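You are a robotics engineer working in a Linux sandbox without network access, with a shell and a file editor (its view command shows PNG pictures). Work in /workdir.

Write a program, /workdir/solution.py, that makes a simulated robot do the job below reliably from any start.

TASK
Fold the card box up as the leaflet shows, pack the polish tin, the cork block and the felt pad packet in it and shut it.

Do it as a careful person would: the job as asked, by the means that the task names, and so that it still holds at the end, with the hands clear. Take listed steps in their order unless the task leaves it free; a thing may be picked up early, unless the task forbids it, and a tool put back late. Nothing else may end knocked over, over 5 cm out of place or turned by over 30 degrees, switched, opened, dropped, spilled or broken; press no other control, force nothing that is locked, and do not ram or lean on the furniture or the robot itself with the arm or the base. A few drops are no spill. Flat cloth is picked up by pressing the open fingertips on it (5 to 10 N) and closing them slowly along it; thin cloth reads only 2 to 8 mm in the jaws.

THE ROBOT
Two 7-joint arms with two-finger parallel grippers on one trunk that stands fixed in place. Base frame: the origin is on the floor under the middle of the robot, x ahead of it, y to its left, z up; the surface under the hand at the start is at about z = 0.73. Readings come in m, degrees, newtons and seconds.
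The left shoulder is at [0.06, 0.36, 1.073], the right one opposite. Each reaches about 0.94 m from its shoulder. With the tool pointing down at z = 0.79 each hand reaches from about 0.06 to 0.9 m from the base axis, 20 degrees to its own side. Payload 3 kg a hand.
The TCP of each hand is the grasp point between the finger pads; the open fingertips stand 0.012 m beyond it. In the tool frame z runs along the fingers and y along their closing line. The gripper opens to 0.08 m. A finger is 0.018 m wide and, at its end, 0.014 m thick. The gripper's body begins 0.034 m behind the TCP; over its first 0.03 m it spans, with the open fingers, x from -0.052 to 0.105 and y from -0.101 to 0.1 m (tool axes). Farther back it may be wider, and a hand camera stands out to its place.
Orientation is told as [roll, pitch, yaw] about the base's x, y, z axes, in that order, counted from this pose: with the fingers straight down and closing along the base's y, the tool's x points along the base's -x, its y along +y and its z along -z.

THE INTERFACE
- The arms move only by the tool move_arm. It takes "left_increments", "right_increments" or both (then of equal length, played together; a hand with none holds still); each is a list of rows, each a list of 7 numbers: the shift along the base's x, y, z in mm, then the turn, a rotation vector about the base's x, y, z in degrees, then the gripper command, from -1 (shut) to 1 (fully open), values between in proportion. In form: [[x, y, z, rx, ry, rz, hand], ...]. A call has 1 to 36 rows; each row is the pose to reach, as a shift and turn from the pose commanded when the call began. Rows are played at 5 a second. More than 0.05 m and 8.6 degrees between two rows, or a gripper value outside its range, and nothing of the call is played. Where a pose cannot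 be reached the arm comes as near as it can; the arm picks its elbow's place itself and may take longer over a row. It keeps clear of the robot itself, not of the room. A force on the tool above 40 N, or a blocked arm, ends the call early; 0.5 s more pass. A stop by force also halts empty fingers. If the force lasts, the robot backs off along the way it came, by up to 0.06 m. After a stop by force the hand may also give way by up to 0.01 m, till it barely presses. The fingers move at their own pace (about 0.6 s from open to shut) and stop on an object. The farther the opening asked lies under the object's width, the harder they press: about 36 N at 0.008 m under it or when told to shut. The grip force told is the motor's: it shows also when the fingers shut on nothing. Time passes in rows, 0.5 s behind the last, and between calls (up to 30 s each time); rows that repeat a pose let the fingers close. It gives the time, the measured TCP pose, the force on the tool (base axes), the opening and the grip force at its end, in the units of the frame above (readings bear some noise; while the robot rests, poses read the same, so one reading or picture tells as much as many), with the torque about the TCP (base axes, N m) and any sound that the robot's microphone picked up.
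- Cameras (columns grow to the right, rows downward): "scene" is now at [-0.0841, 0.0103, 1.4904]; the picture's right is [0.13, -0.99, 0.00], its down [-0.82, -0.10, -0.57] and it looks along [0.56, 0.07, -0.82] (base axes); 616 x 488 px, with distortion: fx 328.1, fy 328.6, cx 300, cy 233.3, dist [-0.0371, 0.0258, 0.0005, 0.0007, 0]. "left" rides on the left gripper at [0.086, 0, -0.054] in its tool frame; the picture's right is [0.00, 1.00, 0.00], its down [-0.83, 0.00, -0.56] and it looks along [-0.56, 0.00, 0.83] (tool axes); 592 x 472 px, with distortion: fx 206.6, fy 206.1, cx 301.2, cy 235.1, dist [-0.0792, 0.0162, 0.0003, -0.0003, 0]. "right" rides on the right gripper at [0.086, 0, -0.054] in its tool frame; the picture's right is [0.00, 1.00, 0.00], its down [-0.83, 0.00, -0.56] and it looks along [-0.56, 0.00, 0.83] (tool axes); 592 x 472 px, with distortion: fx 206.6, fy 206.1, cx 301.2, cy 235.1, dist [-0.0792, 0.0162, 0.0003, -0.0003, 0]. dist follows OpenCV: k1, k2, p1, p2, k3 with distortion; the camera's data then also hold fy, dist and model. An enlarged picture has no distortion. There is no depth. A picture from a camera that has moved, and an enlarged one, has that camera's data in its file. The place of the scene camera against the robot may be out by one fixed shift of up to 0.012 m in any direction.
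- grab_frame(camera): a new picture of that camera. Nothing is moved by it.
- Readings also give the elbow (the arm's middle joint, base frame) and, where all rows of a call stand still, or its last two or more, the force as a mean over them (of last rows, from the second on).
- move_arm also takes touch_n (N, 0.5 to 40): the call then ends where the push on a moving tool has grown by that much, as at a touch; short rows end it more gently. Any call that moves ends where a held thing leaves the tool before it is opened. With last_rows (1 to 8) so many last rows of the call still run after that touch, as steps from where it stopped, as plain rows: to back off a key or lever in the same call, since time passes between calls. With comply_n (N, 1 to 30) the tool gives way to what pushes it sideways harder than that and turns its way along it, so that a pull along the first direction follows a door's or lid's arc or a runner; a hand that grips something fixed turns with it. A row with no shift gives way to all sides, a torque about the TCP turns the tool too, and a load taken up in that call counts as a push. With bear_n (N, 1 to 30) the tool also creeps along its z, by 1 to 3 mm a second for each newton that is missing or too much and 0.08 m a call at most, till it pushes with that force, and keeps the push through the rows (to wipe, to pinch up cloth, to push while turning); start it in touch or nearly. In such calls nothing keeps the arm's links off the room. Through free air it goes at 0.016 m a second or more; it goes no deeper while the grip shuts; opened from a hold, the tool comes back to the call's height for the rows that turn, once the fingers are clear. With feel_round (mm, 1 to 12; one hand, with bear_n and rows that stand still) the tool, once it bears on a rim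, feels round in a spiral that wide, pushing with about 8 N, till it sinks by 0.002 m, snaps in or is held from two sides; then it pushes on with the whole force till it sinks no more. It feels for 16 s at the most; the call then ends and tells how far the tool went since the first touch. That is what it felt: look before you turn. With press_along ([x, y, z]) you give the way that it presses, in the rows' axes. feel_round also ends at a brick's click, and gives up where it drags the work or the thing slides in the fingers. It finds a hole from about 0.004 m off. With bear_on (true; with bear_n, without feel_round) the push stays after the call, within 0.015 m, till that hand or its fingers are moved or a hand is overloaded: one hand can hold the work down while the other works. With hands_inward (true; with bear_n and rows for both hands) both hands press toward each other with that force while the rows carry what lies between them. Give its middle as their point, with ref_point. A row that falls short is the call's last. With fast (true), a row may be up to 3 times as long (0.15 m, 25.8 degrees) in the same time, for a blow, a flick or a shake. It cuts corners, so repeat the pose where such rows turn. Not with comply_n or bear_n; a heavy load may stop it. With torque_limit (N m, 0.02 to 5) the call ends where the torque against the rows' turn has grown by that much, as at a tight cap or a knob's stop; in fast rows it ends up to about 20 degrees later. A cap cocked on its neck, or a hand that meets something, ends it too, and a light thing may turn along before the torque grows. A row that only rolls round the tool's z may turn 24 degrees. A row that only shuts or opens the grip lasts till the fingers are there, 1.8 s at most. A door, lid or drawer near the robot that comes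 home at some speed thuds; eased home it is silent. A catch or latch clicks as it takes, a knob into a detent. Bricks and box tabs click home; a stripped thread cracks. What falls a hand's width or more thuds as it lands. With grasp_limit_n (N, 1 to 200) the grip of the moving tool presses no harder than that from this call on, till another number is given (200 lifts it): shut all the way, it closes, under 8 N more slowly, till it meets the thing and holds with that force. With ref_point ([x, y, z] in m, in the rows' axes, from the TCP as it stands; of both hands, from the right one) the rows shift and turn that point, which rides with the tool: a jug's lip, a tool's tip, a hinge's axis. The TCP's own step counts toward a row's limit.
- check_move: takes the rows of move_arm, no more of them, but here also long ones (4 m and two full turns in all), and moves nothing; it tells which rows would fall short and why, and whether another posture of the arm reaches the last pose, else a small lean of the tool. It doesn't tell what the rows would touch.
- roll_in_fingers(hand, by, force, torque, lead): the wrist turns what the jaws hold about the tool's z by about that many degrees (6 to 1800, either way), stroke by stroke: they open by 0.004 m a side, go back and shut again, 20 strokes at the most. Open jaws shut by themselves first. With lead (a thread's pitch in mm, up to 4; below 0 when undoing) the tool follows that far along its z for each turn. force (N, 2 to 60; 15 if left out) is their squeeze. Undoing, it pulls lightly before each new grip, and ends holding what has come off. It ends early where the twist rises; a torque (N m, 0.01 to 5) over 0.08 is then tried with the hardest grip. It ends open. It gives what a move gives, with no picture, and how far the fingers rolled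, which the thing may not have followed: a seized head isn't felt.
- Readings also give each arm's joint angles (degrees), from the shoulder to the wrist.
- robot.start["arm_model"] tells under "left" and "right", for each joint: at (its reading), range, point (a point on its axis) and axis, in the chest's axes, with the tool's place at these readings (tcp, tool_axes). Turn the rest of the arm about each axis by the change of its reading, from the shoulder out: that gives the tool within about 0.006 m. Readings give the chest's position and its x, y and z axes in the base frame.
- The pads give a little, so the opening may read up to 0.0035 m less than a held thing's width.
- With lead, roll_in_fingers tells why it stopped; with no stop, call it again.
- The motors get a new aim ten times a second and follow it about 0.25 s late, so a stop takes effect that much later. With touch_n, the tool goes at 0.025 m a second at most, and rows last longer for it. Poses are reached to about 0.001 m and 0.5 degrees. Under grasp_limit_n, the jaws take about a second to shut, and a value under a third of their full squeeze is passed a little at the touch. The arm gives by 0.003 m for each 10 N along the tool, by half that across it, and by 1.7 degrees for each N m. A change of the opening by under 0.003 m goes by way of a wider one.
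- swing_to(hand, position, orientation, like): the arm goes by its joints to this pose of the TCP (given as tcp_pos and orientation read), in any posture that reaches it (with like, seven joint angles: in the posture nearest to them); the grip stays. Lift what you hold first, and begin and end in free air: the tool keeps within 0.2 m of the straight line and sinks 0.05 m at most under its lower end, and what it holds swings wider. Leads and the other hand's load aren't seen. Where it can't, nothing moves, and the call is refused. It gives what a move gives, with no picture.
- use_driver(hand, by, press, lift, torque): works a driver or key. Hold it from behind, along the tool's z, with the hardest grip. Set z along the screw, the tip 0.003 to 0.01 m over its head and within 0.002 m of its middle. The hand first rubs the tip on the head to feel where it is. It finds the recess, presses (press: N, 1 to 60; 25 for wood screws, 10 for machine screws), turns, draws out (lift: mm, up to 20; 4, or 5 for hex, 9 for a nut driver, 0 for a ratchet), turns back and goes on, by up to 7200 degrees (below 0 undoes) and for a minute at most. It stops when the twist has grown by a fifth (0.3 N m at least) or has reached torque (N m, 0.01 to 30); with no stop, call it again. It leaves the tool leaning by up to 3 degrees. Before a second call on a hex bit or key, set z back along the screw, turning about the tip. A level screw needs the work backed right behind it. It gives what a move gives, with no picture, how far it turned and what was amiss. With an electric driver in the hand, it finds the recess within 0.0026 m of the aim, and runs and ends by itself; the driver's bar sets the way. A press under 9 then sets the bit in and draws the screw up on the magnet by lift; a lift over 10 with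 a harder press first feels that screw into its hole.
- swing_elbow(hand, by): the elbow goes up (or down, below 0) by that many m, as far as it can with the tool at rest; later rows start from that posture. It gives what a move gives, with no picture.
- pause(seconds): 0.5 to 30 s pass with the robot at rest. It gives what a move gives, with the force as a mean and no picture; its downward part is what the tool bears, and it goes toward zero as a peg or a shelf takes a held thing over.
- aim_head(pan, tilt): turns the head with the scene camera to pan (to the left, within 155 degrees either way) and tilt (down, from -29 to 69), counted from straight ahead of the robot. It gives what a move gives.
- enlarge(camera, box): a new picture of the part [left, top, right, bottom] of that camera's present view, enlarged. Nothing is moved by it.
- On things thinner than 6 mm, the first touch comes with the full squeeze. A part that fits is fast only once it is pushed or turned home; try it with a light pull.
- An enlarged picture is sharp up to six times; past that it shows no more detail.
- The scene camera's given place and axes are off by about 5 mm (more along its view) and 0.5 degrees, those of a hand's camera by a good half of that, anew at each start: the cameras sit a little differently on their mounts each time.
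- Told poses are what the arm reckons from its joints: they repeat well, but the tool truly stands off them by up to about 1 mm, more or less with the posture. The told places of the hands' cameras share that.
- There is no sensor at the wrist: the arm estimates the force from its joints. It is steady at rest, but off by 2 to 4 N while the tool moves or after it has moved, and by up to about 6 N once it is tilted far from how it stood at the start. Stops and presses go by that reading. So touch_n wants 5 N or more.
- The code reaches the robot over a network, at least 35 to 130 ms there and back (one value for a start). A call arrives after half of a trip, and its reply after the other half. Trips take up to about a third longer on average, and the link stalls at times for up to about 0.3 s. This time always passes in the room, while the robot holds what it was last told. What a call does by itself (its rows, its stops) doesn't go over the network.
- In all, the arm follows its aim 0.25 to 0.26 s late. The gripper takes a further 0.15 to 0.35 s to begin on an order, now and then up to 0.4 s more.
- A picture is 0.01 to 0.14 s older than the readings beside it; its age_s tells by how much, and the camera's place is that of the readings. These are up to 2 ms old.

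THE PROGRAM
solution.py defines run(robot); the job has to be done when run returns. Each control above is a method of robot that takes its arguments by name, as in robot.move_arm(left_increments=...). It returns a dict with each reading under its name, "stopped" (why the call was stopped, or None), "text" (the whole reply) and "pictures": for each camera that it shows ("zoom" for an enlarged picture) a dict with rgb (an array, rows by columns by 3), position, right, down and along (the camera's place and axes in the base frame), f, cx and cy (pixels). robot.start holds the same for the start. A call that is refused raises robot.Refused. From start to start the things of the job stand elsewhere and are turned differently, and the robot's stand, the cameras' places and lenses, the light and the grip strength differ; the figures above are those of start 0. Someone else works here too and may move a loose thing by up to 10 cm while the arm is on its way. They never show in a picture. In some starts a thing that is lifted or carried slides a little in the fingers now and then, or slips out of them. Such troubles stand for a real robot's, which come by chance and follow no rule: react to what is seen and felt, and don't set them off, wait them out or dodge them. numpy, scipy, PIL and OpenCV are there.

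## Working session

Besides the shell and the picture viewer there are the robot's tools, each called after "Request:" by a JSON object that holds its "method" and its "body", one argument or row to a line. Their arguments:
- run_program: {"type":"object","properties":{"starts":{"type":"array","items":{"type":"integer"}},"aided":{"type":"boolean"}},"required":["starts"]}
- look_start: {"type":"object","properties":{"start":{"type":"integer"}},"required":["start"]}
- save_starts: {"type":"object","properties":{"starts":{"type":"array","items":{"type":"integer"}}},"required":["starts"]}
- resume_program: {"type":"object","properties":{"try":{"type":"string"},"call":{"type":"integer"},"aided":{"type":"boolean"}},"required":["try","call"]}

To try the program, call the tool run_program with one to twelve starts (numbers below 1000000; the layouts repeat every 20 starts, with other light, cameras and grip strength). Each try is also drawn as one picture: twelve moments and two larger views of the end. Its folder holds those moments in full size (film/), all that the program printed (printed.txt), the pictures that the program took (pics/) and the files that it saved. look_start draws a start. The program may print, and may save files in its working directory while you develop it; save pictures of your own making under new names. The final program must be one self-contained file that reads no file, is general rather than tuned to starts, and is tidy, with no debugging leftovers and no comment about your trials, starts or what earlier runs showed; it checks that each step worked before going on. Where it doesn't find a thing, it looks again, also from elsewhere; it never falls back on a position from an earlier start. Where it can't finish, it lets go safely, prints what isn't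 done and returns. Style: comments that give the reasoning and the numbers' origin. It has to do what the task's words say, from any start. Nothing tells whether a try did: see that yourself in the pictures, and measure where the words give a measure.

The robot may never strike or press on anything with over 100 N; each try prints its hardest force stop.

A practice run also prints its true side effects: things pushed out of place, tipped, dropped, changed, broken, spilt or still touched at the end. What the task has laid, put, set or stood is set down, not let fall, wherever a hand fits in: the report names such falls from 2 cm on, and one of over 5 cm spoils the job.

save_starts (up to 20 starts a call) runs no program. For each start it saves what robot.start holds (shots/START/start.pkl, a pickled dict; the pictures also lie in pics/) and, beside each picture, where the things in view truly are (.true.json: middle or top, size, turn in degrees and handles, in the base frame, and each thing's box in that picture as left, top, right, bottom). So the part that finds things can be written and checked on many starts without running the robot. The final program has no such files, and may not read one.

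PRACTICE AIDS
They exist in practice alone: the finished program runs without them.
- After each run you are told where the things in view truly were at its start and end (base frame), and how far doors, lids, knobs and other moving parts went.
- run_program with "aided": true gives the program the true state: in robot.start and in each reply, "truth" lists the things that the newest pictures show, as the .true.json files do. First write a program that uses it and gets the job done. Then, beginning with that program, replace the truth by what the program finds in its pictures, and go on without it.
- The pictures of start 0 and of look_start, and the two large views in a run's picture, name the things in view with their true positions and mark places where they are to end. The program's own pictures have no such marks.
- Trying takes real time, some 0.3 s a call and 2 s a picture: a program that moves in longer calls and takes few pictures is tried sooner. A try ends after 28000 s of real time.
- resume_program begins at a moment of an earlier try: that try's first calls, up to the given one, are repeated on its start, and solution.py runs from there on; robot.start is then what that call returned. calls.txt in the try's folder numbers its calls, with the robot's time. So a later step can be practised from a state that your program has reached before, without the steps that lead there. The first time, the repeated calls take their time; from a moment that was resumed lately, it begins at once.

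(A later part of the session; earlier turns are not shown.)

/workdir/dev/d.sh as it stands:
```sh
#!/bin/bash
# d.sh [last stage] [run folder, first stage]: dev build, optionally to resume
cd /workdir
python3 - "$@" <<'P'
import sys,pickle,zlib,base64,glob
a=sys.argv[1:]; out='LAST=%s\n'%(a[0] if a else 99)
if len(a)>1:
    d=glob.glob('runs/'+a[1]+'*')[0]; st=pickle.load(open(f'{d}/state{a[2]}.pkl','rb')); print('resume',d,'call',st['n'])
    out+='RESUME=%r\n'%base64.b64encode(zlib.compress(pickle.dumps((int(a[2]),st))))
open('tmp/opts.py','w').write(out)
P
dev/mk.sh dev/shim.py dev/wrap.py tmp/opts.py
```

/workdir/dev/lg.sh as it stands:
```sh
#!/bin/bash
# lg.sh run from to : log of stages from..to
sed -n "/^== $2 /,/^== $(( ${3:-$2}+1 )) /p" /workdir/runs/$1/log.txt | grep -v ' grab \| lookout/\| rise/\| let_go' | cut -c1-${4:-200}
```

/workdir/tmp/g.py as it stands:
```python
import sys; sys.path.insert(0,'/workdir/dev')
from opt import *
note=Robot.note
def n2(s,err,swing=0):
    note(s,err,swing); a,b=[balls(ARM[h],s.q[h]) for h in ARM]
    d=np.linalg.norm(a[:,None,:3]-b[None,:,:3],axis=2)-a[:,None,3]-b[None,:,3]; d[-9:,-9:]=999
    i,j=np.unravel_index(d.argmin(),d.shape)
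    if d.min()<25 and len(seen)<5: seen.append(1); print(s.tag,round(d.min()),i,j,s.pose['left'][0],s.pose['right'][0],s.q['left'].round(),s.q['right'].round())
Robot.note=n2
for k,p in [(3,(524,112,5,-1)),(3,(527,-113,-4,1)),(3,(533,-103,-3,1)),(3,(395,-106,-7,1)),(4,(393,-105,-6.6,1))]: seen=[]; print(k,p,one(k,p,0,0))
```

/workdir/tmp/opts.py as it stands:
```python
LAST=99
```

```bash
cd /workdir && python3 dev/dry2.py "[0]" 2>&1 | tail -12; dev/d.sh
```

```text
0 goal [ 405. -110.] wall 645.0 cork 361,-336>380,-410
  t 545 calls 268 ymax 578
    1:park/take* gap 382 ymax 495 slack 1 err -0 leaf 319 box 99
    1:park/take gap 419 ymax 495 slack 1 err 0 leaf 399 box 99
    4:ears gap 44 ymax 480 slack 3 err 0 leaf 208 box 99
    8:wing* gap 65 ymax 517 slack 6 err -0 leaf 249 box 1
    8:wing gap 14 ymax 470 slack 5 err 0 leaf 179 box 99
    8:lid_flap* gap 67 ymax 472 slack 7 err -0 leaf 249 box 8
    8:lid_flap gap 3 ymax 548 slack 15 err 0 leaf 249 box 99
```

Request:
{"method": "run_program", "body": {
  "starts": [1,14,0,2],
  "aided": true
}}

```text
start 1: the program ran to its end; ended at 708 s after 398 calls; force stops 0; side effects: none; picture: runs/037_start1/film.png
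truly, at the start (base frame, m): card box middle [0.619, 0.207, 0.731], turned 172.0 degrees; polish tin middle [0.764, -0.22, 0.74], turned 79.0 degrees; card box inside top [0.619, 0.205, 0.733], turned 172.0 degrees; cork block middle [0.659, -0.213, 0.739], turned 84.0 degrees; felt pad packet middle [0.587, 0.492, 0.74], turned 114.0 degrees; card box right front ear middle [0.527, 0.339, 0.731], turned to -0.0 degrees (shut 90.0, open 0.0); card box lid flap middle [0.571, -0.122, 0.731], turned to 0.0 degrees (shut 90.0, open 0.0); card box right side middle [0.51, 0.223, 0.731], turned to 0.0 degrees (shut 90.0, open 0.0); card box left lid wing middle [0.685, -0.035, 0.731], turned to 0.0 degrees (shut 90.0, open 0.0); card box front wall middle [0.636, 0.322, 0.731], turned to -0.0 degrees (shut 90.0, open 0.0); card box wall top middle [0.64, 0.349, 0.731], turned to -0.0 degrees (shut 90.0, open 0.0); card box lid middle [0.586, -0.017, 0.731], turned to 0.0 degrees (shut 90.0, open 0.0); card box inner wall middle [0.644, 0.375, 0.731], turned to 0.0 degrees (shut 90.0, open 0.0); card box right back ear middle [0.493, 0.109, 0.731], turned to 0.0 degrees (shut 90.0, open 0.0); card box right lid wing middle [0.486, -0.005, 0.731], turned to 0.0 degrees (shut 90.0, open 0.0); card box back wall middle [0.602, 0.093, 0.731], turned to -0.0 degrees (shut 90.0, open 0.0)
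truly, at the end (base frame, m): card box middle [0.528, 0.113, 0.731], turned 180.0 degrees; card box inside top [0.528, 0.111, 0.733], turned 180.0 degrees; card box wall top middle [0.528, 0.201, 0.779], turned to 91.0 degrees (shut 90.0, open 0.0); card box front wall middle [0.528, 0.205, 0.756], turned to 89.4 degrees (shut 90.0, open 0.0); card box inner wall middle [0.528, 0.197, 0.756], turned to 88.2 degrees (shut 90.0, open 0.0); card box lid flap middle [0.528, 0.193, 0.753], turned to 85.7 degrees (shut 90.0, open 0.0); card box lid middle [0.528, 0.106, 0.776], turned to 94.1 degrees (shut 90.0, open 0.0); card box right side middle [0.441, 0.113, 0.756], turned to 89.6 degrees (shut 90.0, open 0.0); card box left side middle [0.614, 0.113, 0.756], turned to 89.5 degrees (shut 90.0, open 0.0); card box back wall middle [0.528, 0.02, 0.756], turned to 88.0 degrees (shut 90.0, open 0.0)
truly, parts that move: card box right front ear turns from 90 (shut) to 0 (open) degrees: -0 at the start, -60 to 147.8 on the way, 89.6 at the end; card box lid flap turns from 90 (shut) to 0 (open) degrees: 0 at the start, 0 to 131.3 on the way, 85.7 at the end; card box right side turns from 90 (shut) to 0 (open) degrees: 0 at the start, -1.4 to 155.2 on the way, 89.6 at the end; card box left lid wing turns from 90 (shut) to 0 (open) degrees: 0 at the start, 0 to 168.4 on the way, 97.6 at the end; card box front wall turns from 90 (shut) to 0 (open) degrees: -0 at the start, -0.1 to 90.7 on the way, 89.4 at the end; card box wall top turns from 90 (shut) to 0 (open) degrees: -0 at the start, -0 to 97.7 on the way, 91 at the end; card box lid turns from 90 (shut) to 0 (open) degrees: 0 at the start, -1.1 to 94.1 on the way, 94.1 at the end; card box inner wall turns from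 90 (shut) to 0 (open) degrees: 0 at the start, -1 to 110.9 on the way, 88.2 at the end
done

start 14: the program ran to its end; ended at 438 s after 274 calls; force stops 2, the hardest at 46 N; side effects: none; picture: runs/037_start14/film.png
truly, at the start (base frame, m): card box middle [0.585, -0.096, 0.731], turned 18.0 degrees; polish tin middle [0.547, -0.355, 0.74], turned 42.0 degrees; card box inside top [0.585, -0.095, 0.733], turned 18.0 degrees; cork block middle [0.601, -0.5, 0.739], turned 160.0 degrees; felt pad packet middle [0.622, 0.309, 0.74], turned 10.0 degrees; card box inner wall middle [0.638, -0.258, 0.731], turned to 0.0 degrees (shut 90.0, open 0.0); card box left front ear middle [0.516, -0.242, 0.731], turned to -0.0 degrees (shut 90.0, open 0.0); card box wall top middle [0.629, -0.233, 0.731], turned to -0.0 degrees (shut 90.0, open 0.0); card box front wall middle [0.621, -0.207, 0.731], turned to -0.0 degrees (shut 90.0, open 0.0); card box back wall middle [0.55, 0.014, 0.731], turned to -0.0 degrees (shut 90.0, open 0.0); card box right back ear middle [0.655, 0.047, 0.731], turned to 0.0 degrees (shut 90.0, open 0.0); card box lid middle [0.516, 0.119, 0.731], turned to -0.0 degrees (shut 90.0, open 0.0); card box right lid wing middle [0.611, 0.153, 0.731], turned to 0.0 degrees (shut 90.0, open 0.0); card box left back ear middle [0.445, -0.021, 0.731], turned to 0.0 degrees (shut 90.0, open 0.0); card box right side middle [0.691, -0.062, 0.731], turned to 0.0 degrees (shut 90.0, open 0.0); card box left lid wing middle [0.419, 0.091, 0.731], turned to 0.0 degrees (shut 90.0, open 0.0)
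truly, at the end (base frame, m): card box middle [0.538, -0.092, 0.732], turned 1.0 degrees; polish tin middle [0.668, -0.399, 0.74], turned 42.0 degrees; card box inside top [0.538, -0.09, 0.733], turned 1.0 degrees; cork block middle [0.601, -0.5, 0.739], turned 160.0 degrees; felt pad packet middle [0.639, 0.4, 0.74], turned -1.0 degrees; card box inner wall middle [0.539, -0.197, 0.795], turned to 15.3 degrees (shut 90.0, open 0.0); card box wall top middle [0.54, -0.212, 0.773], turned to 58.9 degrees (shut 90.0, open 0.0); card box left front ear middle [0.482, -0.182, 0.756], turned to 86.9 degrees (shut 90.0, open 0.0); card box front wall middle [0.54, -0.198, 0.751], turned to 51.8 degrees (shut 90.0, open 0.0); card box lid flap middle [0.534, 0.24, 0.732], turned to 0.1 degrees (shut 90.0, open 0.0); card box left lid wing middle [0.435, 0.136, 0.732], turned to 0.1 degrees (shut 90.0, open 0.0); card box left side middle [0.451, -0.093, 0.756], turned to 89.4 degrees (shut 90.0, open 0.0); card box right front ear middle [0.598, -0.182, 0.757], turned to 85.6 degrees (shut 90.0, open 0.0); card box lid middle [0.535, 0.134, 0.731], turned to 0.0 degrees (shut 90.0, open 0.0); card box left back ear middle [0.436, 0.018, 0.755], turned to -30.6 degrees (shut 90.0, open 0.0)
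truly, parts that move: card box inner wall turns from 90 (shut) to 0 (open) degrees: 0 at the start, -0.9 to 50.7 on the way, 15.3 at the end; card box left front ear turns from 90 (shut) to 0 (open) degrees: -0 at the start, -63 to 149.4 on the way, 86.9 at the end; card box wall top turns from 90 (shut) to 0 (open) degrees: -0 at the start, -1.3 to 97.8 on the way, 58.9 at the end; card box front wall turns from 90 (shut) to 0 (open) degrees: -0 at the start, -0 to 90.8 on the way, 51.8 at the end; card box back wall turns from 90 (shut) to 0 (open) degrees: -0 at the start, -0.2 to 1.5 on the way, -0 at the end; card box right back ear turns from 90 (shut) to 0 (open) degrees: 0 at the start, -57 to 0.2 on the way, -25.1 at the end; card box lid turns from 90 (shut) to 0 (open) degrees: -0 at the start, -0.3 to 1.5 on the way, 0 at the end; card box right lid wing turns from 90 (shut) to 0 (open) degrees: 0 at the start, 0 to 0.1 on the way, 0.1 at the end
Rolling in the inner wall: stopped in row 16 (right hand): the held thing left the tool; the commanded pose is now the measured one
Rolling in the inner wall: stopped in row 14 (right hand): the force on the tool passed its limit at 46 N (the readings are from after the stop); the commanded pose is now the measured one
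Rolling in the inner wall: stopped in row 6 (right hand): the force on the tool passed its limit at 40 N (the readings are from after the stop); the commanded pose is now the measured one
Stopped: the front wall Rolling in the inner wall did not work

start 0: the program ran to its end; ended at 632 s after 348 calls; force stops 0; side effects: none; picture: runs/037_start0/film.png
truly, at the start (base frame, m): card box middle [0.466, -0.038, 0.731], turned -1.0 degrees; polish tin middle [0.607, -0.302, 0.74], turned 137.0 degrees; card box inside top [0.466, -0.036, 0.733], turned -1.0 degrees; cork block middle [0.368, -0.333, 0.739], turned 13.0 degrees; felt pad packet middle [0.453, 0.5, 0.74], turned 62.0 degrees; card box right lid wing middle [0.57, 0.19, 0.731], turned to 0.0 degrees (shut 90.0, open 0.0); card box right back ear middle [0.578, 0.076, 0.731], turned to 0.0 degrees (shut 90.0, open 0.0); leaflet middle [0.818, 0.144, 0.863], turned -107.0 degrees; card box lid middle [0.469, 0.188, 0.731], turned to 0.0 degrees (shut 90.0, open 0.0); card box back wall middle [0.468, 0.078, 0.731], turned to -0.0 degrees (shut 90.0, open 0.0); card box lid flap middle [0.471, 0.294, 0.731], turned to 0.0 degrees (shut 90.0, open 0.0); card box right front ear middle [0.575, -0.157, 0.731], turned to -0.0 degrees (shut 90.0, open 0.0); card box right side middle [0.577, -0.04, 0.731], turned to 0.0 degrees (shut 90.0, open 0.0); card box inner wall middle [0.464, -0.208, 0.731], turned to 0.0 degrees (shut 90.0, open 0.0); card box wall top middle [0.464, -0.181, 0.731], turned to -0.0 degrees (shut 90.0, open 0.0); card box left lid wing middle [0.368, 0.193, 0.731], turned to 0.0 degrees (shut 90.0, open 0.0)
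truly, at the end (base frame, m): card box wall top middle [0.4, -0.192, 0.779], turned to 94.1 degrees (shut 90.0, open 0.0); card box front wall middle [0.4, -0.195, 0.756], turned to 89.4 degrees (shut 90.0, open 0.0); card box inner wall middle [0.4, -0.188, 0.755], turned to 85.0 degrees (shut 90.0, open 0.0); card box lid middle [0.402, -0.096, 0.776], turned to 94.5 degrees (shut 90.0, open 0.0); card box back wall middle [0.404, -0.01, 0.756], turned to 87.5 degrees (shut 90.0, open 0.0); card box left lid wing middle [0.323, -0.097, 0.758], turned to 98.1 degrees (shut 90.0, open 0.0); card box left side middle [0.315, -0.101, 0.756], turned to 89.7 degrees (shut 90.0, open 0.0); card box right side middle [0.488, -0.105, 0.756], turned to 89.7 degrees (shut 90.0, open 0.0); leaflet middle [0.818, 0.144, 0.863], turned -107.0 degrees
truly, parts that move: card box right lid wing turns from 90 (shut) to 0 (open) degrees: 0 at the start, 0 to 170.5 on the way, 99 at the end; card box right back ear turns from 90 (shut) to 0 (open) degrees: 0 at the start, -68.2 to 148.5 on the way, 89.4 at the end; card box lid turns from 90 (shut) to 0 (open) degrees: 0 at the start, -1 to 94.5 on the way, 94.5 at the end; card box back wall turns from 90 (shut) to 0 (open) degrees: -0 at the start, -0.2 to 87.5 on the way, 87.5 at the end; card box lid flap turns from 90 (shut) to 0 (open) degrees: 0 at the start, 0 to 129 on the way, 85.2 at the end; card box right front ear turns from 90 (shut) to 0 (open) degrees: -0 at the start, -68.2 to 149.2 on the way, 89.6 at the end; card box right side turns from 90 (shut) to 0 (open) degrees: 0 at the start, 0 to 157.7 on the way, 89.7 at the end; card box inner wall turns from 90 (shut) to 0 (open) degrees: 0 at the start, -1.3 to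 105.3 on the way, 85 at the end
done

start 2: the program ran to its end; ended at 458 s after 271 calls; force stops 3, the hardest at 46 N; side effects: none; picture: runs/037_start2/film.png
truly, at the start (base frame, m): card box middle [0.624, 0.066, 0.731], turned 12.0 degrees; polish tin middle [0.788, -0.149, 0.74], turned -154.0 degrees; card box inside top [0.624, 0.068, 0.733], turned 12.0 degrees; cork block middle [0.675, -0.195, 0.739], turned 176.0 degrees; felt pad packet middle [0.622, 0.607, 0.74], turned 67.0 degrees; card box lid middle [0.579, 0.288, 0.731], turned to 0.0 degrees (shut 90.0, open 0.0); card box lid flap middle [0.558, 0.391, 0.731], turned to 0.0 degrees (shut 90.0, open 0.0); card box left lid wing middle [0.48, 0.27, 0.731], turned to 0.0 degrees (shut 90.0, open 0.0); card box right lid wing middle [0.677, 0.311, 0.731], turned to 0.0 degrees (shut 90.0, open 0.0); card box back wall middle [0.601, 0.179, 0.731], turned to -0.0 degrees (shut 90.0, open 0.0); card box left back ear middle [0.493, 0.157, 0.731], turned to 0.0 degrees (shut 90.0, open 0.0); card box right back ear middle [0.709, 0.201, 0.731], turned to 0.0 degrees (shut 90.0, open 0.0); card box inner wall middle [0.659, -0.101, 0.731], turned to 0.0 degrees (shut 90.0, open 0.0); card box left front ear middle [0.54, -0.071, 0.731], turned to -0.0 degrees (shut 90.0, open 0.0); card box wall top middle [0.653, -0.074, 0.731], turned to -0.0 degrees (shut 90.0, open 0.0); card box front wall middle [0.648, -0.047, 0.731], turned to -0.0 degrees (shut 90.0, open 0.0)
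truly, at the end (base frame, m): card box middle [0.533, -0.087, 0.731], turned 1.0 degrees; polish tin middle [0.788, -0.149, 0.74], turned -154.0 degrees; card box inside top [0.533, -0.085, 0.733], turned 1.0 degrees; cork block middle [0.757, -0.268, 0.739], turned -179.0 degrees; felt pad packet middle [0.622, 0.607, 0.74], turned 67.0 degrees; card box inner wall middle [0.534, -0.191, 0.794], turned to 20.4 degrees (shut 90.0, open 0.0); card box wall top middle [0.535, -0.207, 0.773], turned to 56.9 degrees (shut 90.0, open 0.0); card box left front ear middle [0.477, -0.177, 0.756], turned to 86.6 degrees (shut 90.0, open 0.0); card box lid flap middle [0.529, 0.245, 0.732], turned to 0.2 degrees (shut 90.0, open 0.0); card box front wall middle [0.535, -0.193, 0.751], turned to 52.0 degrees (shut 90.0, open 0.0); card box left lid wing middle [0.429, 0.141, 0.732], turned to 0.4 degrees (shut 90.0, open 0.0); card box left side middle [0.446, -0.088, 0.756], turned to 89.0 degrees (shut 90.0, open 0.0); card box right front ear middle [0.594, -0.177, 0.758], turned to 85.3 degrees (shut 90.0, open 0.0); card box lid middle [0.53, 0.14, 0.731], turned to -0.0 degrees (shut 90.0, open 0.0); card box left back ear middle [0.431, 0.023, 0.755], turned to -31.2 degrees (shut 90.0, open 0.0); card box right lid wing middle [0.631, 0.144, 0.732], turned to 0.2 degrees (shut 90.0, open 0.0)
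truly, parts that move: card box lid turns from 90 (shut) to 0 (open) degrees: 0 at the start, -0.3 to 0.1 on the way, -0 at the end; card box lid flap turns from 90 (shut) to 0 (open) degrees: 0 at the start, 0 to 0.2 on the way, 0.2 at the end; card box left lid wing turns from 90 (shut) to 0 (open) degrees: 0 at the start, 0 to 0.5 on the way, 0.4 at the end; card box right lid wing turns from 90 (shut) to 0 (open) degrees: 0 at the start, 0 to 0.3 on the way, 0.2 at the end; card box back wall turns from 90 (shut) to 0 (open) degrees: -0 at the start, -0 to 0.9 on the way, 0 at the end; card box left back ear turns from 90 (shut) to 0 (open) degrees: 0 at the start, -63.5 to 0.1 on the way, -31.2 at the end; card box right back ear turns from 90 (shut) to 0 (open) degrees: 0 at the start, -32.1 to 0.1 on the way, -13.4 at the end; card box inner wall turns from 90 (shut) to 0 (open) degrees: 0 at the start, -1.1 to 42 on the way, 20.4 at the end
Placing the blank: stopped in row 27 (left hand): the force on the tool passed its limit at 40 N (the readings are from after the stop); the commanded pose is now the measured one
Rolling in the inner wall: stopped in row 11 (right hand): the held thing left the tool; the commanded pose is now the measured one
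Rolling in the inner wall: stopped in row 6 (right hand): the force on the tool passed its limit at 46 N (the readings are from after the stop); the commanded pose is now the measured one
Rolling in the inner wall: stopped in row 14 (right hand): the force on the tool passed its limit at 40 N (the readings are from after the stop); the commanded pose is now the measured one
Stopped: the front wall Rolling in the inner wall did not work
```

```bash
cd /workdir; cp solution.py tmp/sol037.py; for r in 037_start0 037_start1 037_start14 037_start2; do echo $r; grep -h 'roll_front' runs/$r/log.txt | grep -v 'hold\|let_go\|rise' | cut -c1-170 | head -19; done; grep -B4 -A2 STOP runs/037_start2/log.txt | grep -A3 -B5 'passed' | head -12 | cut -c1-200
```

```text
037_start0
157 swin roll_front/front_wall R(370,-343,130.0) F 0,0,0|-2,1,0  
163  roll_front R(370,-322,56.0) F 0,3,25|-2,-2,-1  
164  roll_front R(372,-230,79.1) F -1,2,26|-2,-3,-1  iw=4 wt=31 fw=77 Lfe=88 Rfe=88 Ls=85
165  roll_front R(373,-194,45.0) F 1,2,25|-2,0,5  wt=96 fw=88 Lfe=90 iw=11 Rs=90 Rfe=90 Ls=90
166 paus roll_front/front_wall L(450,-53,15.3) R(373,-194,44.6) F 1,2,25|-2,-1,5  fw=89 Rfe=91
167  roll_front R(373,-177,44.3) F 0,0,24|2,-5,4  iw=14 wt=98 fw=90 Rfe=90
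170  roll_front L(450,68,148.8) F 3,-1,0|-1,-1,3  iw=15
171  roll_front R(375,-182,21.8) F 1,0,1|-2,0,2  box=404,-103,y-1,t0 iw=59
172  roll_front R(375,-181,24.0) F 2,1,0|-3,-1,10  iw=66 fw=91 Lfe=92 wt=92 Rfe=92
173  roll_front R(374,-186,21.7) F 2,0,0|-2,1,8  box=404,-99,y-1,t0 fw=90 iw=105 Lfe=90 wt=75 Rfe=90
174  roll_front R(374,-190,20.4) F 2,2,1|-4,1,13  box=403,-102,y-1,t0 wt=76
175  grip/roll_front R(374,-190,20.2) F 2,1,0|-2,1,7  iw=104 wt=77
176  bear/roll_front R(374,-190,17.8) F 2,0,0|-3,-1,15 heard: click, click iw=99 wt=82
177  bear/roll_front R(374,-190,17.8) F 2,-1,1|0,-1,19  iw=98
178  bear/roll_front R(374,-190,17.7) F 3,0,0|-1,-2,23  
179 paus roll_front/front_wall L(449,67,149.3) R(374,-190,17.6) F 3,1,0|-1,-1,21  iw=97 wt=83
180  roll_front R(374,-190,18.3) F 3,0,0|-1,1,0  wt=84
181  grip/roll_front R(374,-190,18.3) F 3,0,0|-1,1,0  fw=89 iw=96 wt=83
037_start1
204 swin roll_front/front_wall L(499,348,130.3) F 0,0,-1|1,0,-1  
211  roll_front L(498,329,55.5) F 0,1,-2|2,-5,25  
212  roll_front L(498,236,78.9) F 0,1,-2|2,-4,24  iw=10 wt=13 Ls=83 fw=83 Rfe=89 Lfe=88
213  roll_front L(498,200,46.2) F 0,-2,6|1,-4,24  wt=71 fw=91 Rfe=95 iw=40 Ls=87 Lfe=95 Rs=87
214 paus roll_front/front_wall L(498,200,44.7) R(568,57,15.8) F 0,-2,5|2,-4,23  wt=74 iw=39
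215  roll_front L(497,182,44.4) F -1,1,3|3,-3,23  iw=36 wt=79 Rfe=94 Ls=88 Lfe=94 Rs=88
218  roll_front R(562,-63,150.5) F -1,0,0|2,1,0  iw=35 wt=82 Rfe=93
219  roll_front L(497,187,23.6) F -1,0,6|2,0,-1  box=524,107,y179,t0 iw=58 Rfe=90 wt=98 Lfe=90 Rs=90 Ls=90
220  roll_front L(498,188,23.5) F 0,2,9|1,1,-2  box=525,107,y179,t0 iw=75 Rfe=92 fw=91 wt=86 Lfe=92
221  roll_front L(497,191,21.3) F -3,1,10|2,0,-2  box=525,103,y179,t0 fw=90 Rfe=90 iw=111 wt=69 Lfe=90 Ls=88
222  roll_front L(497,196,20.2) F -1,1,7|2,0,-1  box=525,107,y179,t0 iw=110 wt=70
223  grip/roll_front L(497,196,20.2) F 0,0,4|2,0,-1  
224  bear/roll_front L(497,195,18.6) F -4,1,13|2,0,-1 heard: click, click iw=100 wt=80 Ls=89
225  bear/roll_front L(497,195,17.8) F -2,-1,15|2,1,-2  
226  bear/roll_front L(497,195,17.8) F -3,-1,22|3,1,-2  
227 paus roll_front/front_wall L(498,195,17.7) R(562,-63,150.7) F -3,-1,20|3,2,-2  wt=81
228  roll_front L(497,196,18.9) F 0,-1,0|3,1,-2  box=524,107,y179,t0
229  grip/roll_front L(497,196,18.9) F 0,-1,0|3,0,-2  iw=98
037_start14
191 swin roll_front/front_wall R(514,-350,130.3) F 0,1,0|-2,2,-1  
198  roll_front R(512,-331,55.7) F -2,4,24|-3,0,-2  
199  roll_front R(510,-237,78.9) F -1,4,24|-2,0,-3  iw=7 wt=13 fw=84 Lfe=89 Rfe=89
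200  roll_front R(509,-203,48.2) F -1,3,24|-5,-4,13  wt=76 fw=91 Lfe=96 iw=26 Rs=88 Rfe=98 Ls=87
201 paus roll_front/front_wall L(578,-58,15.5) R(508,-201,44.1) F 0,4,25|-2,1,6  wt=88 Lfe=92 fw=89 iw=22 Rs=89 Rfe=92 Ls=89
202  roll_front R(508,-185,44.9) F -2,3,25|-2,-5,5  iw=21 wt=91 Lfe=90 fw=90 Rfe=91
205  roll_front L(570,63,149.7) F -1,-1,-1|-1,0,2  box=534,-108,y2,t0 wt=94 Rfe=90
206  roll_front R(508,-187,27.4) F 0,-1,0|-2,2,2  STOP row 16 (right hand): the held thing left the tool box=535,-108,y2,t0 iw=51 wt=98
222 swin roll_front/front_wall R(512,-348,130.0) F 1,1,0|-3,3,0  
228  roll_front R(510,-328,55.5) F -3,6,24|-3,2,0  
229  roll_front R(508,-234,78.6) F -3,6,24|-1,1,-2  
230  roll_front R(509,-215,60.6) F 0,1,5|-4,-3,3  STOP row 14 (right hand): F passed its limit at 46 N (the readings are from after the stop) box=537,-107,y1,t0 iw=18 wt=
245 swin roll_front/front_wall R(512,-353,130.6) F 0,0,1|-2,4,-2  
252  roll_front R(512,-333,55.7) F -2,3,23|-3,1,-2  
253  roll_front R(510,-240,78.7) F -1,4,24|-1,1,-2  
254  roll_front R(510,-206,50.2) F 0,2,23|-9,-1,22  wt=84 iw=32 fw=59 Lfe=90 Rs=90 Ls=90
255 paus roll_front/front_wall L(582,-62,15.7) R(510,-205,50.1) F 0,2,23|-9,-1,21  Lfe=94
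256  roll_front R(512,-194,55.4) F 2,1,4|-3,2,4  STOP row 6 (right hand): F passed its limit at 40 N (the readings are from after the stop) box=538,-101,y1,t0 iw=28 fw=68
037_start2
189 swin roll_front/front_wall R(510,-350,130.0) F 0,-1,0|-3,-1,0  
195  roll_front R(508,-330,55.4) F -1,1,23|-1,-2,0  
196  roll_front R(505,-237,78.6) F 0,0,23|1,-6,0  iw=3 wt=19 fw=83 Lfe=89 Rfe=88
197  roll_front R(505,-203,48.4) F 0,0,24|-4,-7,15  wt=82 fw=91 Lfe=97 iw=17 Rs=89 Rfe=98 Ls=88
198 paus roll_front/front_wall L(574,-58,15.0) R(505,-203,46.9) F 0,0,24|-3,-7,11  wt=86 Rs=90 Ls=90
199  roll_front R(504,-184,45.3) F 0,0,23|1,-6,4  iw=14 wt=96 Lfe=90 fw=90 Rfe=91
202  roll_front L(566,64,148.8) F 0,-2,0|1,-4,3  box=530,-109,y2,t0
203  roll_front R(504,-183,35.8) F 1,-1,0|0,0,1  STOP row 11 (right hand): the held thing left the tool box=530,-106,y2,t1 iw=42 bw=1
219 swin roll_front/front_wall R(511,-356,130.6) F 0,-1,0|-2,-1,0  
226  roll_front R(510,-337,54.7) F -1,1,24|-1,-2,0  
227  roll_front R(506,-244,78.2) F 0,1,24|-1,-2,1  
228  roll_front R(506,-210,50.4) F 0,0,23|-8,-4,19  wt=83 iw=34 fw=54 Lfe=89 Rs=90 Rfe=92
229 paus roll_front/front_wall L(574,-64,15.0) R(506,-210,50.3) F 0,0,23|-7,-3,18  wt=82 fw=55 Lfe=94 Rbe=-13 Rfe=97
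230  roll_front R(508,-196,57.0) F 0,-2,5|1,-1,4  STOP row 6 (right hand): F passed its limit at 46 N (the readings are from after the stop) box=533,-103,y2,t0 iw=31 Lfe=
245 swin roll_front/front_wall R(511,-344,130.2) F 0,-1,0|-2,-1,-1  
251  roll_front R(510,-324,54.8) F -3,2,23|-1,-1,0  
252  roll_front R(507,-232,78.5) F -2,2,22|0,0,1  
253  roll_front R(508,-209,52.1) F -1,1,5|-1,-3,3  STOP row 14 (right hand): F passed its limit at 40 N (the readings are from after the stop) box=534,-92,y1,t0 iw=29 wt=
25 grab refind_box 
26  drag L(579,296,74.2) R(634,25,73.6) F 0,-1,0|-3,-2,0  
27  drag L(579,296,28.3) R(634,25,27.6) F 0,-1,0|0,-1,1  
28  feel_level/drag R(635,25,16.8) F -1,-1,0|0,-2,2  STOP row 8 (right hand): F changed by as much as was asked 
29  feel_level/drag L(579,296,15.9) F -1,-1,1|-1,-2,2  STOP row 8 (left hand): F changed by as much as was asked box=625,66,y12,t0
30  drag L(524,100,16.2) R(515,-177,16.6) F 0,-1,-1|1,-2,1  STOP row 27 (left hand): F passed its limit at 40 N (the readings are from after the stop) box=565,-103,y6,t0
31  grip/lift L(524,101,16.2) F 0,-1,0|2,-1,2  
32  rise/lift L(525,101,27.8) F 0,-1,-2|2,-1,2  
--
--
--
226  roll_front R(510,-337,54.7) F -1,1,24|-1,-2,0  
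```

View /workdir/runs/037_start0/film.png

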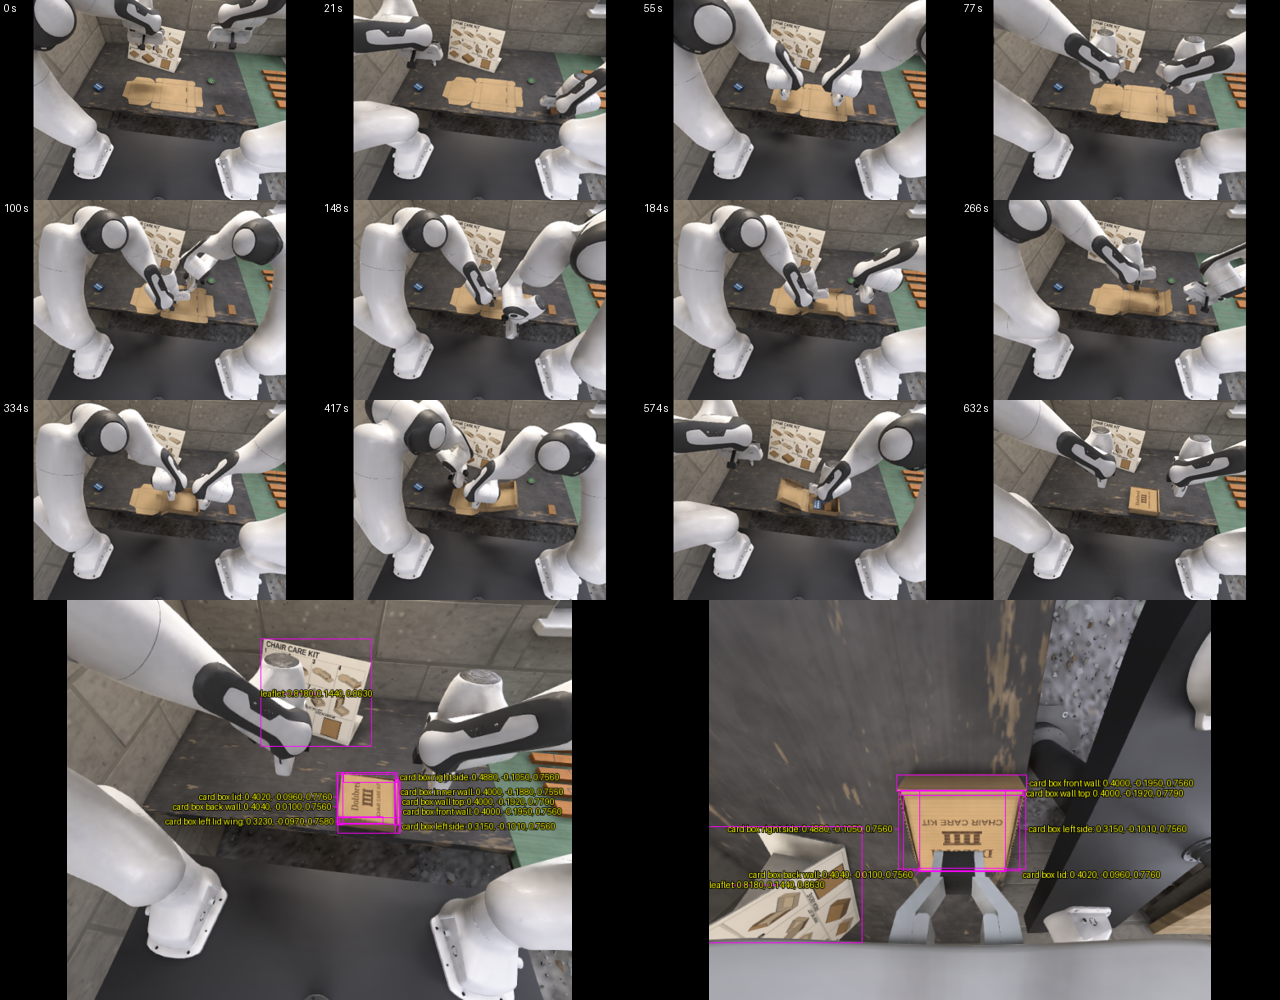

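```bash
cd /workdir; dev/lg.sh 037_start0 6 13 190 | grep -v 'hold\|swin'; dev/lg.sh 037_start1 13 13 190 | grep -v 'hold/'
```

```text
== 6 the back ears t=318 
192  ear L(456,-35,39.7) F -1,0,2|-2,1,16  Rbe=148 iw=93
193 paus ear/ears L(456,-35,39.7) R(402,-184,64.9) F 0,-1,1|-2,0,16  
194  ear L(474,23,74.1) F 2,1,0|-1,0,15  Rbe=86
195  ear L(353,-34,39.6) F 0,1,0|-1,0,16  Lbe=148
196 paus ear/ears L(353,-34,39.7) R(402,-184,64.9) F 1,1,0|-1,0,16  Lbe=147
197  ear L(336,24,74.3) F 1,-1,0|-1,0,16  Lbe=85
198   L(406,69,150.2) F 2,0,-1|-2,0,15  wt=87
   LOOK 402.7,-101.5,y-1.1 n318 o1.00 far back ear 85, near back ear 84
== 7 the back wall t=362 
210  raise_back R(401,-202,62.3) F 2,0,1|-1,1,16  box=402,-105,y-1,t13 wt=93 iw=86 fw=89 lid=-1
211  raise_back L(409,239,39.8) F 2,1,1|-1,0,16  
212  raise_back R(401,-190,62.8) F 1,-1,-1|-2,-2,20  box=402,-102,y-1,t1 fl=1 fw=90 lid=7
213  raise_back L(403,-45,218.4) F 1,1,2|-1,-1,19  box=403,-102,y-1,t1 wt=94 fl=2 iw=85 lid=34
214  raise_back L(409,215,101.7) F 1,0,2|-2,0,20  box=403,-102,y-1,t0 fw=89 fl=1 lid=13
215  raise_back L(410,275,180.9) F 2,0,0|-1,1,18  
   LOOK 402.5,-102.6,y-1.2 n285 o0.98 back wall 23, lid 15
== 8 the wings and the flap t=394 
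224  press_lid R(406,42,78.6) F 2,0,0|-2,0,0  
225  press_lid R(406,92,18.6) F 1,0,0|-2,0,2  box=402,-93,y-1,t24 lid=5 bw=20 Lbe=84 Rbe=85
226  press_lid R(406,92,17.3) F 1,0,0|-6,-4,20  box=402,-92,y-1,t25
227  bear/press_lid R(406,92,17.3) F 2,1,0|-3,-1,23  
229  wing L(552,170,74.4) F 2,1,1|-3,1,23  
230  lift/wing L(552,170,22.4) F 1,1,1|-3,2,22  
231  press_edge/lift L(548,170,15.2) F 4,1,0|-3,2,22  
232  press_edge/lift L(543,170,16.0) F 10,-1,0|-3,2,22  Rw=1
233  press_edge/lift L(542,170,16.7) F 12,0,2|-4,2,23  box=403,-92,y-1,t25 Rw=2
234  press_edge/lift L(541,170,16.7) F 14,1,2|-5,1,23  
235  lift/wing L(533,172,36.0) F 11,2,-1|-7,0,24  box=404,-92,y0,t25 Rw=32
236  lift/wing L(551,170,16.8) F 1,0,1|-7,1,23  Rw=12
237  lift/wing L(526,171,39.4) F 6,0,-3|-7,1,23  Rw=51
238  push_over/wing L(472,171,21.6) F -1,0,8|-7,1,24  Rw=170
239 paus push_over/wing L(472,171,21.5) R(405,92,17.3) F -1,-1,8|-7,1,23  
240  push_over/wing L(478,172,99.5) F 3,1,0|-7,1,23  Rw=99 iw=86
241  wing L(478,201,119.6) F 2,-1,0|-7,0,24  
242  bear/wing R(405,92,17.4) F 3,0,1|-2,1,22  
243  bear/wing R(405,92,17.3) F 3,0,1|0,1,24  
245  wing L(265,176,74.6) F 2,1,2|0,1,22  
246  lift/wing L(265,177,21.9) F 1,1,0|0,2,23  
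247  press_edge/lift L(269,177,15.1) F 1,1,0|0,2,23  
248  press_edge/lift L(272,176,15.1) F -11,1,4|1,1,22  box=404,-92,y-1,t25
249  lift/wing L(280,177,33.9) F -8,4,0|3,0,22  box=403,-93,y-1,t25 Lw=29
250  lift/wing L(262,176,16.9) F 1,-1,1|3,1,22  Lw=10
251  lift/wing L(287,175,39.1) F -2,0,-3|3,0,22  Lw=49
252  push_over/wing L(341,174,22.4) F 5,2,7|2,0,22  Lw=168
253 paus push_over/wing L(341,174,22.1) R(406,91,17.2) F 5,2,6|2,0,22  Lw=169
254  push_over/wing L(334,174,99.8) F 2,0,1|2,0,22  Lw=98
255  wing L(335,204,119.4) F 2,0,1|3,-1,22  
256  bear/lid_flap R(406,91,17.2) F 2,0,1|0,-2,23  
258  lift/lid_flap L(435,266,19.3) F 1,1,0|0,-2,22  
259  press_edge/lift L(435,262,12.1) F 1,2,0|0,-2,23  
260  press_edge/lift L(435,259,12.1) F 0,16,2|0,-3,22  
261  lift/lid_flap L(435,252,33.0) F 2,18,6|0,-5,23  box=402,-94,y-2,t25 fl=34
262  lift/lid_flap L(436,270,14.0) F 2,1,1|0,-5,23  fl=13
263  lift/lid_flap L(436,244,36.7) F 3,5,1|0,-5,23  fl=53
264  lid_flap L(436,270,15.3) F 1,2,2|0,-4,23  fl=23
265  lid_flap L(435,206,32.0) F 3,2,4|0,-4,23  fl=129
266 paus lid_flap/lid_rims L(435,206,31.9) R(406,90,17.2) F 4,2,4|0,-4,23  
267  lid_flap L(435,242,35.0) F 2,0,0|0,-5,23  fl=74
268  lid_flap L(436,282,94.6) F 1,1,1|0,-4,22  
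269   L(438,372,135.4) F 2,0,0|0,-4,22  
270   R(402,-102,190.3) F 3,0,0|-3,0,-1  box=401,-102,y-1,t0 bw=18
   LOOK 402.2,-101.9,y-1.4 n308 o0.99 flap 67, far wing 100, near wing 99, back wall 17, lid 10
== 9 packing the cork block t=501 
278  take/pack R(380,-410,100.3) F 0,2,-1|-2,2,-2  
280  take/pack R(381,-406,41.5) F 2,2,2|0,-1,-1  
281  take/pack R(381,-406,20.0) F 2,0,0|-1,0,-1  
282  grip/take R(381,-406,19.9) F 3,0,0|-2,0,-1  cork=378,-406,740,y0,t0
283  put/pack R(372,-128,74.3) F 1,2,0|-1,-1,0  cork=368,-129,794,y-1,t0
284  put/pack R(371,-128,46.6) F 1,1,1|-2,0,0  cork=368,-128,766,y-1,t0
285  put/pack R(372,-128,22.9) F 1,2,-1|-2,0,-1  STOP row 7 (right hand): F changed by as much as was asked cork=369,-128,743,y-2,t0
286  grip/put R(372,-128,22.9) F 1,2,0|-2,0,-1  cork=369,-128,742,y-2,t0
== 10 packing the felt pad packet t=525 
292  take/pack L(460,500,99.0) F 2,1,1|-1,0,-2  
294  take/pack L(452,501,41.7) F 1,1,1|-2,1,-1  
295  take/pack L(454,501,18.8) F 1,0,1|-2,0,-1  
296  grip/take L(454,501,18.8) F 2,1,1|-2,0,-1  
297  put/pack L(469,-64,83.0) F 0,1,1|-1,0,-1  felt=467,-64,804,y-2,t0
298  put/pack L(374,-61,33.8) F 2,1,0|-2,-1,-1  felt=372,-61,755,y-2,t0
299  put/pack L(374,-62,33.9) F 2,1,0|-2,0,-1  felt=372,-62,755,y-2,t0
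300  put/pack L(373,-62,21.9) F 2,1,2|-2,0,-1  STOP row 4 (left hand): F changed by as much as was asked box=401,-103,y-1,t0 felt=371,-62,743,y-2,t0
301  grip/put L(373,-62,22.0) F 1,2,2|-2,0,-1  
== 11 packing the polish tin t=552 
307  take/pack R(606,-307,100.4) F 1,1,-1|-1,0,-1  
309  take/pack R(611,-302,41.4) F 2,0,3|-2,0,-1  
310  take/pack R(611,-302,20.1) F 1,2,1|-1,0,-1  
311  grip/take R(611,-302,20.3) F 1,3,0|-1,0,-1  
312  put/pack R(442,-98,85.8) F 1,2,0|-2,-1,-2  poli=439,-98,805,y135,t0
313  put/pack R(442,-98,47.6) F 1,2,2|-1,0,-1  poli=439,-98,767,y135,t0
314  put/pack R(442,-98,23.3) F 1,2,0|-1,0,0  STOP row 8 (right hand): F changed by as much as was asked poli=438,-98,743,y136,t0
315  grip/put R(442,-98,23.3) F 2,1,0|-1,0,-1  poli=439,-98,743,y135,t0
== 12 looking at the packed box t=575 
   LOOK 401.9,-102.5,y-1.4 n382 o0.98 
== 13 shutting the lid t=581 
326  shut L(410,205,26.2) F 2,1,1|-5,0,19  
327  shut L(403,-75,193.3) F 3,1,0|-5,1,19  felt=372,-62,743,y-2,t0 iw=85 lid=30
328  shut L(401,-128,124.9) F 2,2,2|-4,1,17  cork=369,-129,742,y-2,t0 felt=372,-63,743,y-2,t0 fl=70 lid=63
329  shut R(400,-222,93.0) F 3,0,3|-2,1,-2  cork=370,-129,742,y-2,t0 lid=62 fw=89
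330  shut L(401,-134,110.9) F 1,-1,2|-3,1,-2  poli=439,-99,743,y136,t0 cork=369,-129,742,y-2,t0 lid=69
331  shut R(400,-191,92.6) F 2,2,3|-2,-4,-2  poli=439,-98,743,y136,t0 cork=370,-129,742,y-2,t0 fl=107
332  shut L(401,-140,92.2) R(400,-194,70.9) F 2,3,2|-2,-3,-2  box=402,-102,y-1,t0 cork=369,-129,742,y-2,t0 felt=372,-62,743,y-2,t0 fl=109 lid=79
333  shut R(398,-267,105.7) F 1,1,2|-2,2,-1  box=402,-103,y-1,t0 cork=370,-129,742,y-2,t0 felt=372,-63,743,y-2,t0 fl=94 lid=80
334  shut L(401,-142,82.4) F 3,1,3|-2,2,0  lid=84 fl=93
335  shut L(401,-144,74.8) F 1,0,2|-2,2,0  poli=439,-99,743,y136,t0 cork=369,-130,742,y-2,t0 lid=87 fl=92
336  shut L(401,-143,70.8) F 2,1,2|-2,2,0  lid=89 fl=90
337  shut L(401,-144,66.2) F 1,0,2|-2,1,0  lid=91 fl=89
338  shut L(401,-144,63.7) F 0,0,7|-2,1,0  lid=94 fl=86
339  shut L(401,-144,61.2) F 1,0,13|-2,1,-1  fl=85
340 paus shut L(401,-144,61.0) R(398,-267,105.6) F 2,0,12|-2,1,-1  cork=370,-130,742,y-2,t0
341  shut L(400,-144,76.3) F 2,0,0|-2,1,0  
342  shut L(403,-44,176.2) F 2,0,0|-3,0,0  bw=88 Lbe=89 Rbe=89
343 paus is_shut L(403,-44,176.4) R(398,-267,105.6) F 1,0,2|-3,0,0  
   LOOK 402.2,-102.4,y-1.4 n219 o0.98 back wall 91, lid 89
== 13 shutting the lid t=658 
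372 swin hold_rim/shut L(524,217,155.0) F -1,0,0|1,1,-1  
375 swin shut R(520,-246,120.0) F -4,-2,19|2,0,-1  
376  shut R(521,-202,30.7) F -5,-2,19|3,-2,-2  
377  shut R(523,79,192.8) F -5,-3,19|3,-1,-1  box=523,106,y180,t1 poli=564,100,744,y79,t1 cork=492,133,743,y179,t1 felt=492,67,744,y-180,t1 lid=29 Rw=98
378  shut R(524,131,125.3) F 1,3,16|3,0,-1  box=526,110,y-180,t0 poli=567,105,743,y79,t0 cork=495,137,742,y180,t0 felt=495,71,743,y-179,t0 wt=91 iw=88 fw=91 lid=62 fl=63 Lfe=91
379  shut L(525,226,91.9) F 1,-2,0|4,-1,-2  poli=567,104,743,y79,t0 cork=494,137,742,y180,t0 fl=60 fw=89 Lfe=90
380  shut R(524,137,111.8) F 1,1,-3|2,-2,4  box=526,111,y180,t0 poli=567,105,743,y79,t0 cork=495,138,742,y180,t0 felt=495,72,743,y-180,t0 fl=58 lid=69
381  shut L(524,194,91.8) F 0,2,-1|3,-3,1  box=527,112,y-180,t0 poli=568,107,743,y79,t0 cork=496,140,742,y180,t0 felt=496,73,743,y-179,t0 fl=120
382  shut L(525,198,69.8) R(525,143,92.3) F 0,0,-1|3,-3,2  box=528,112,y180,t0 felt=497,73,743,y-180,t0 fl=126 lid=77
383  shut L(524,271,103.6) F 0,0,-1|4,-1,-2  box=527,113,y180,t0 felt=496,74,743,y-179,t0 lid=79 fl=95
384  shut R(524,146,82.1) F 0,0,-2|3,-1,0  box=528,113,y180,t0 cork=496,141,742,y180,t0 felt=497,74,743,y-180,t0 lid=83 fl=94
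385  shut R(524,147,74.6) F 0,0,-2|4,-1,-2  lid=87 fl=92
386  shut R(525,147,70.4) F 0,0,-2|4,-1,-1  lid=89 fl=90
387  shut R(525,148,66.3) F 0,0,-2|4,1,2  lid=92 fl=88
388  shut R(525,148,63.7) F 0,0,-2|3,2,7  lid=94 fl=86 Ls=90
389  shut R(525,148,61.5) F 0,0,-2|3,2,11  
390 paus shut L(525,271,104.1) R(525,147,61.4) F 0,0,-2|3,1,12  poli=569,107,743,y79,t0
391  shut R(524,148,76.2) F 0,0,-2|4,0,-1  
392  shut R(524,47,175.7) F -1,0,-2|4,0,-2  bw=88 Rbe=89 Lbe=89
393 paus is_shut L(525,271,104.2) R(524,47,176.0) F 0,0,-2|4,1,-2  
   LOOK 527.9,112.9,y-0.1 n203 o0.96 back wall 89, lid 92
```

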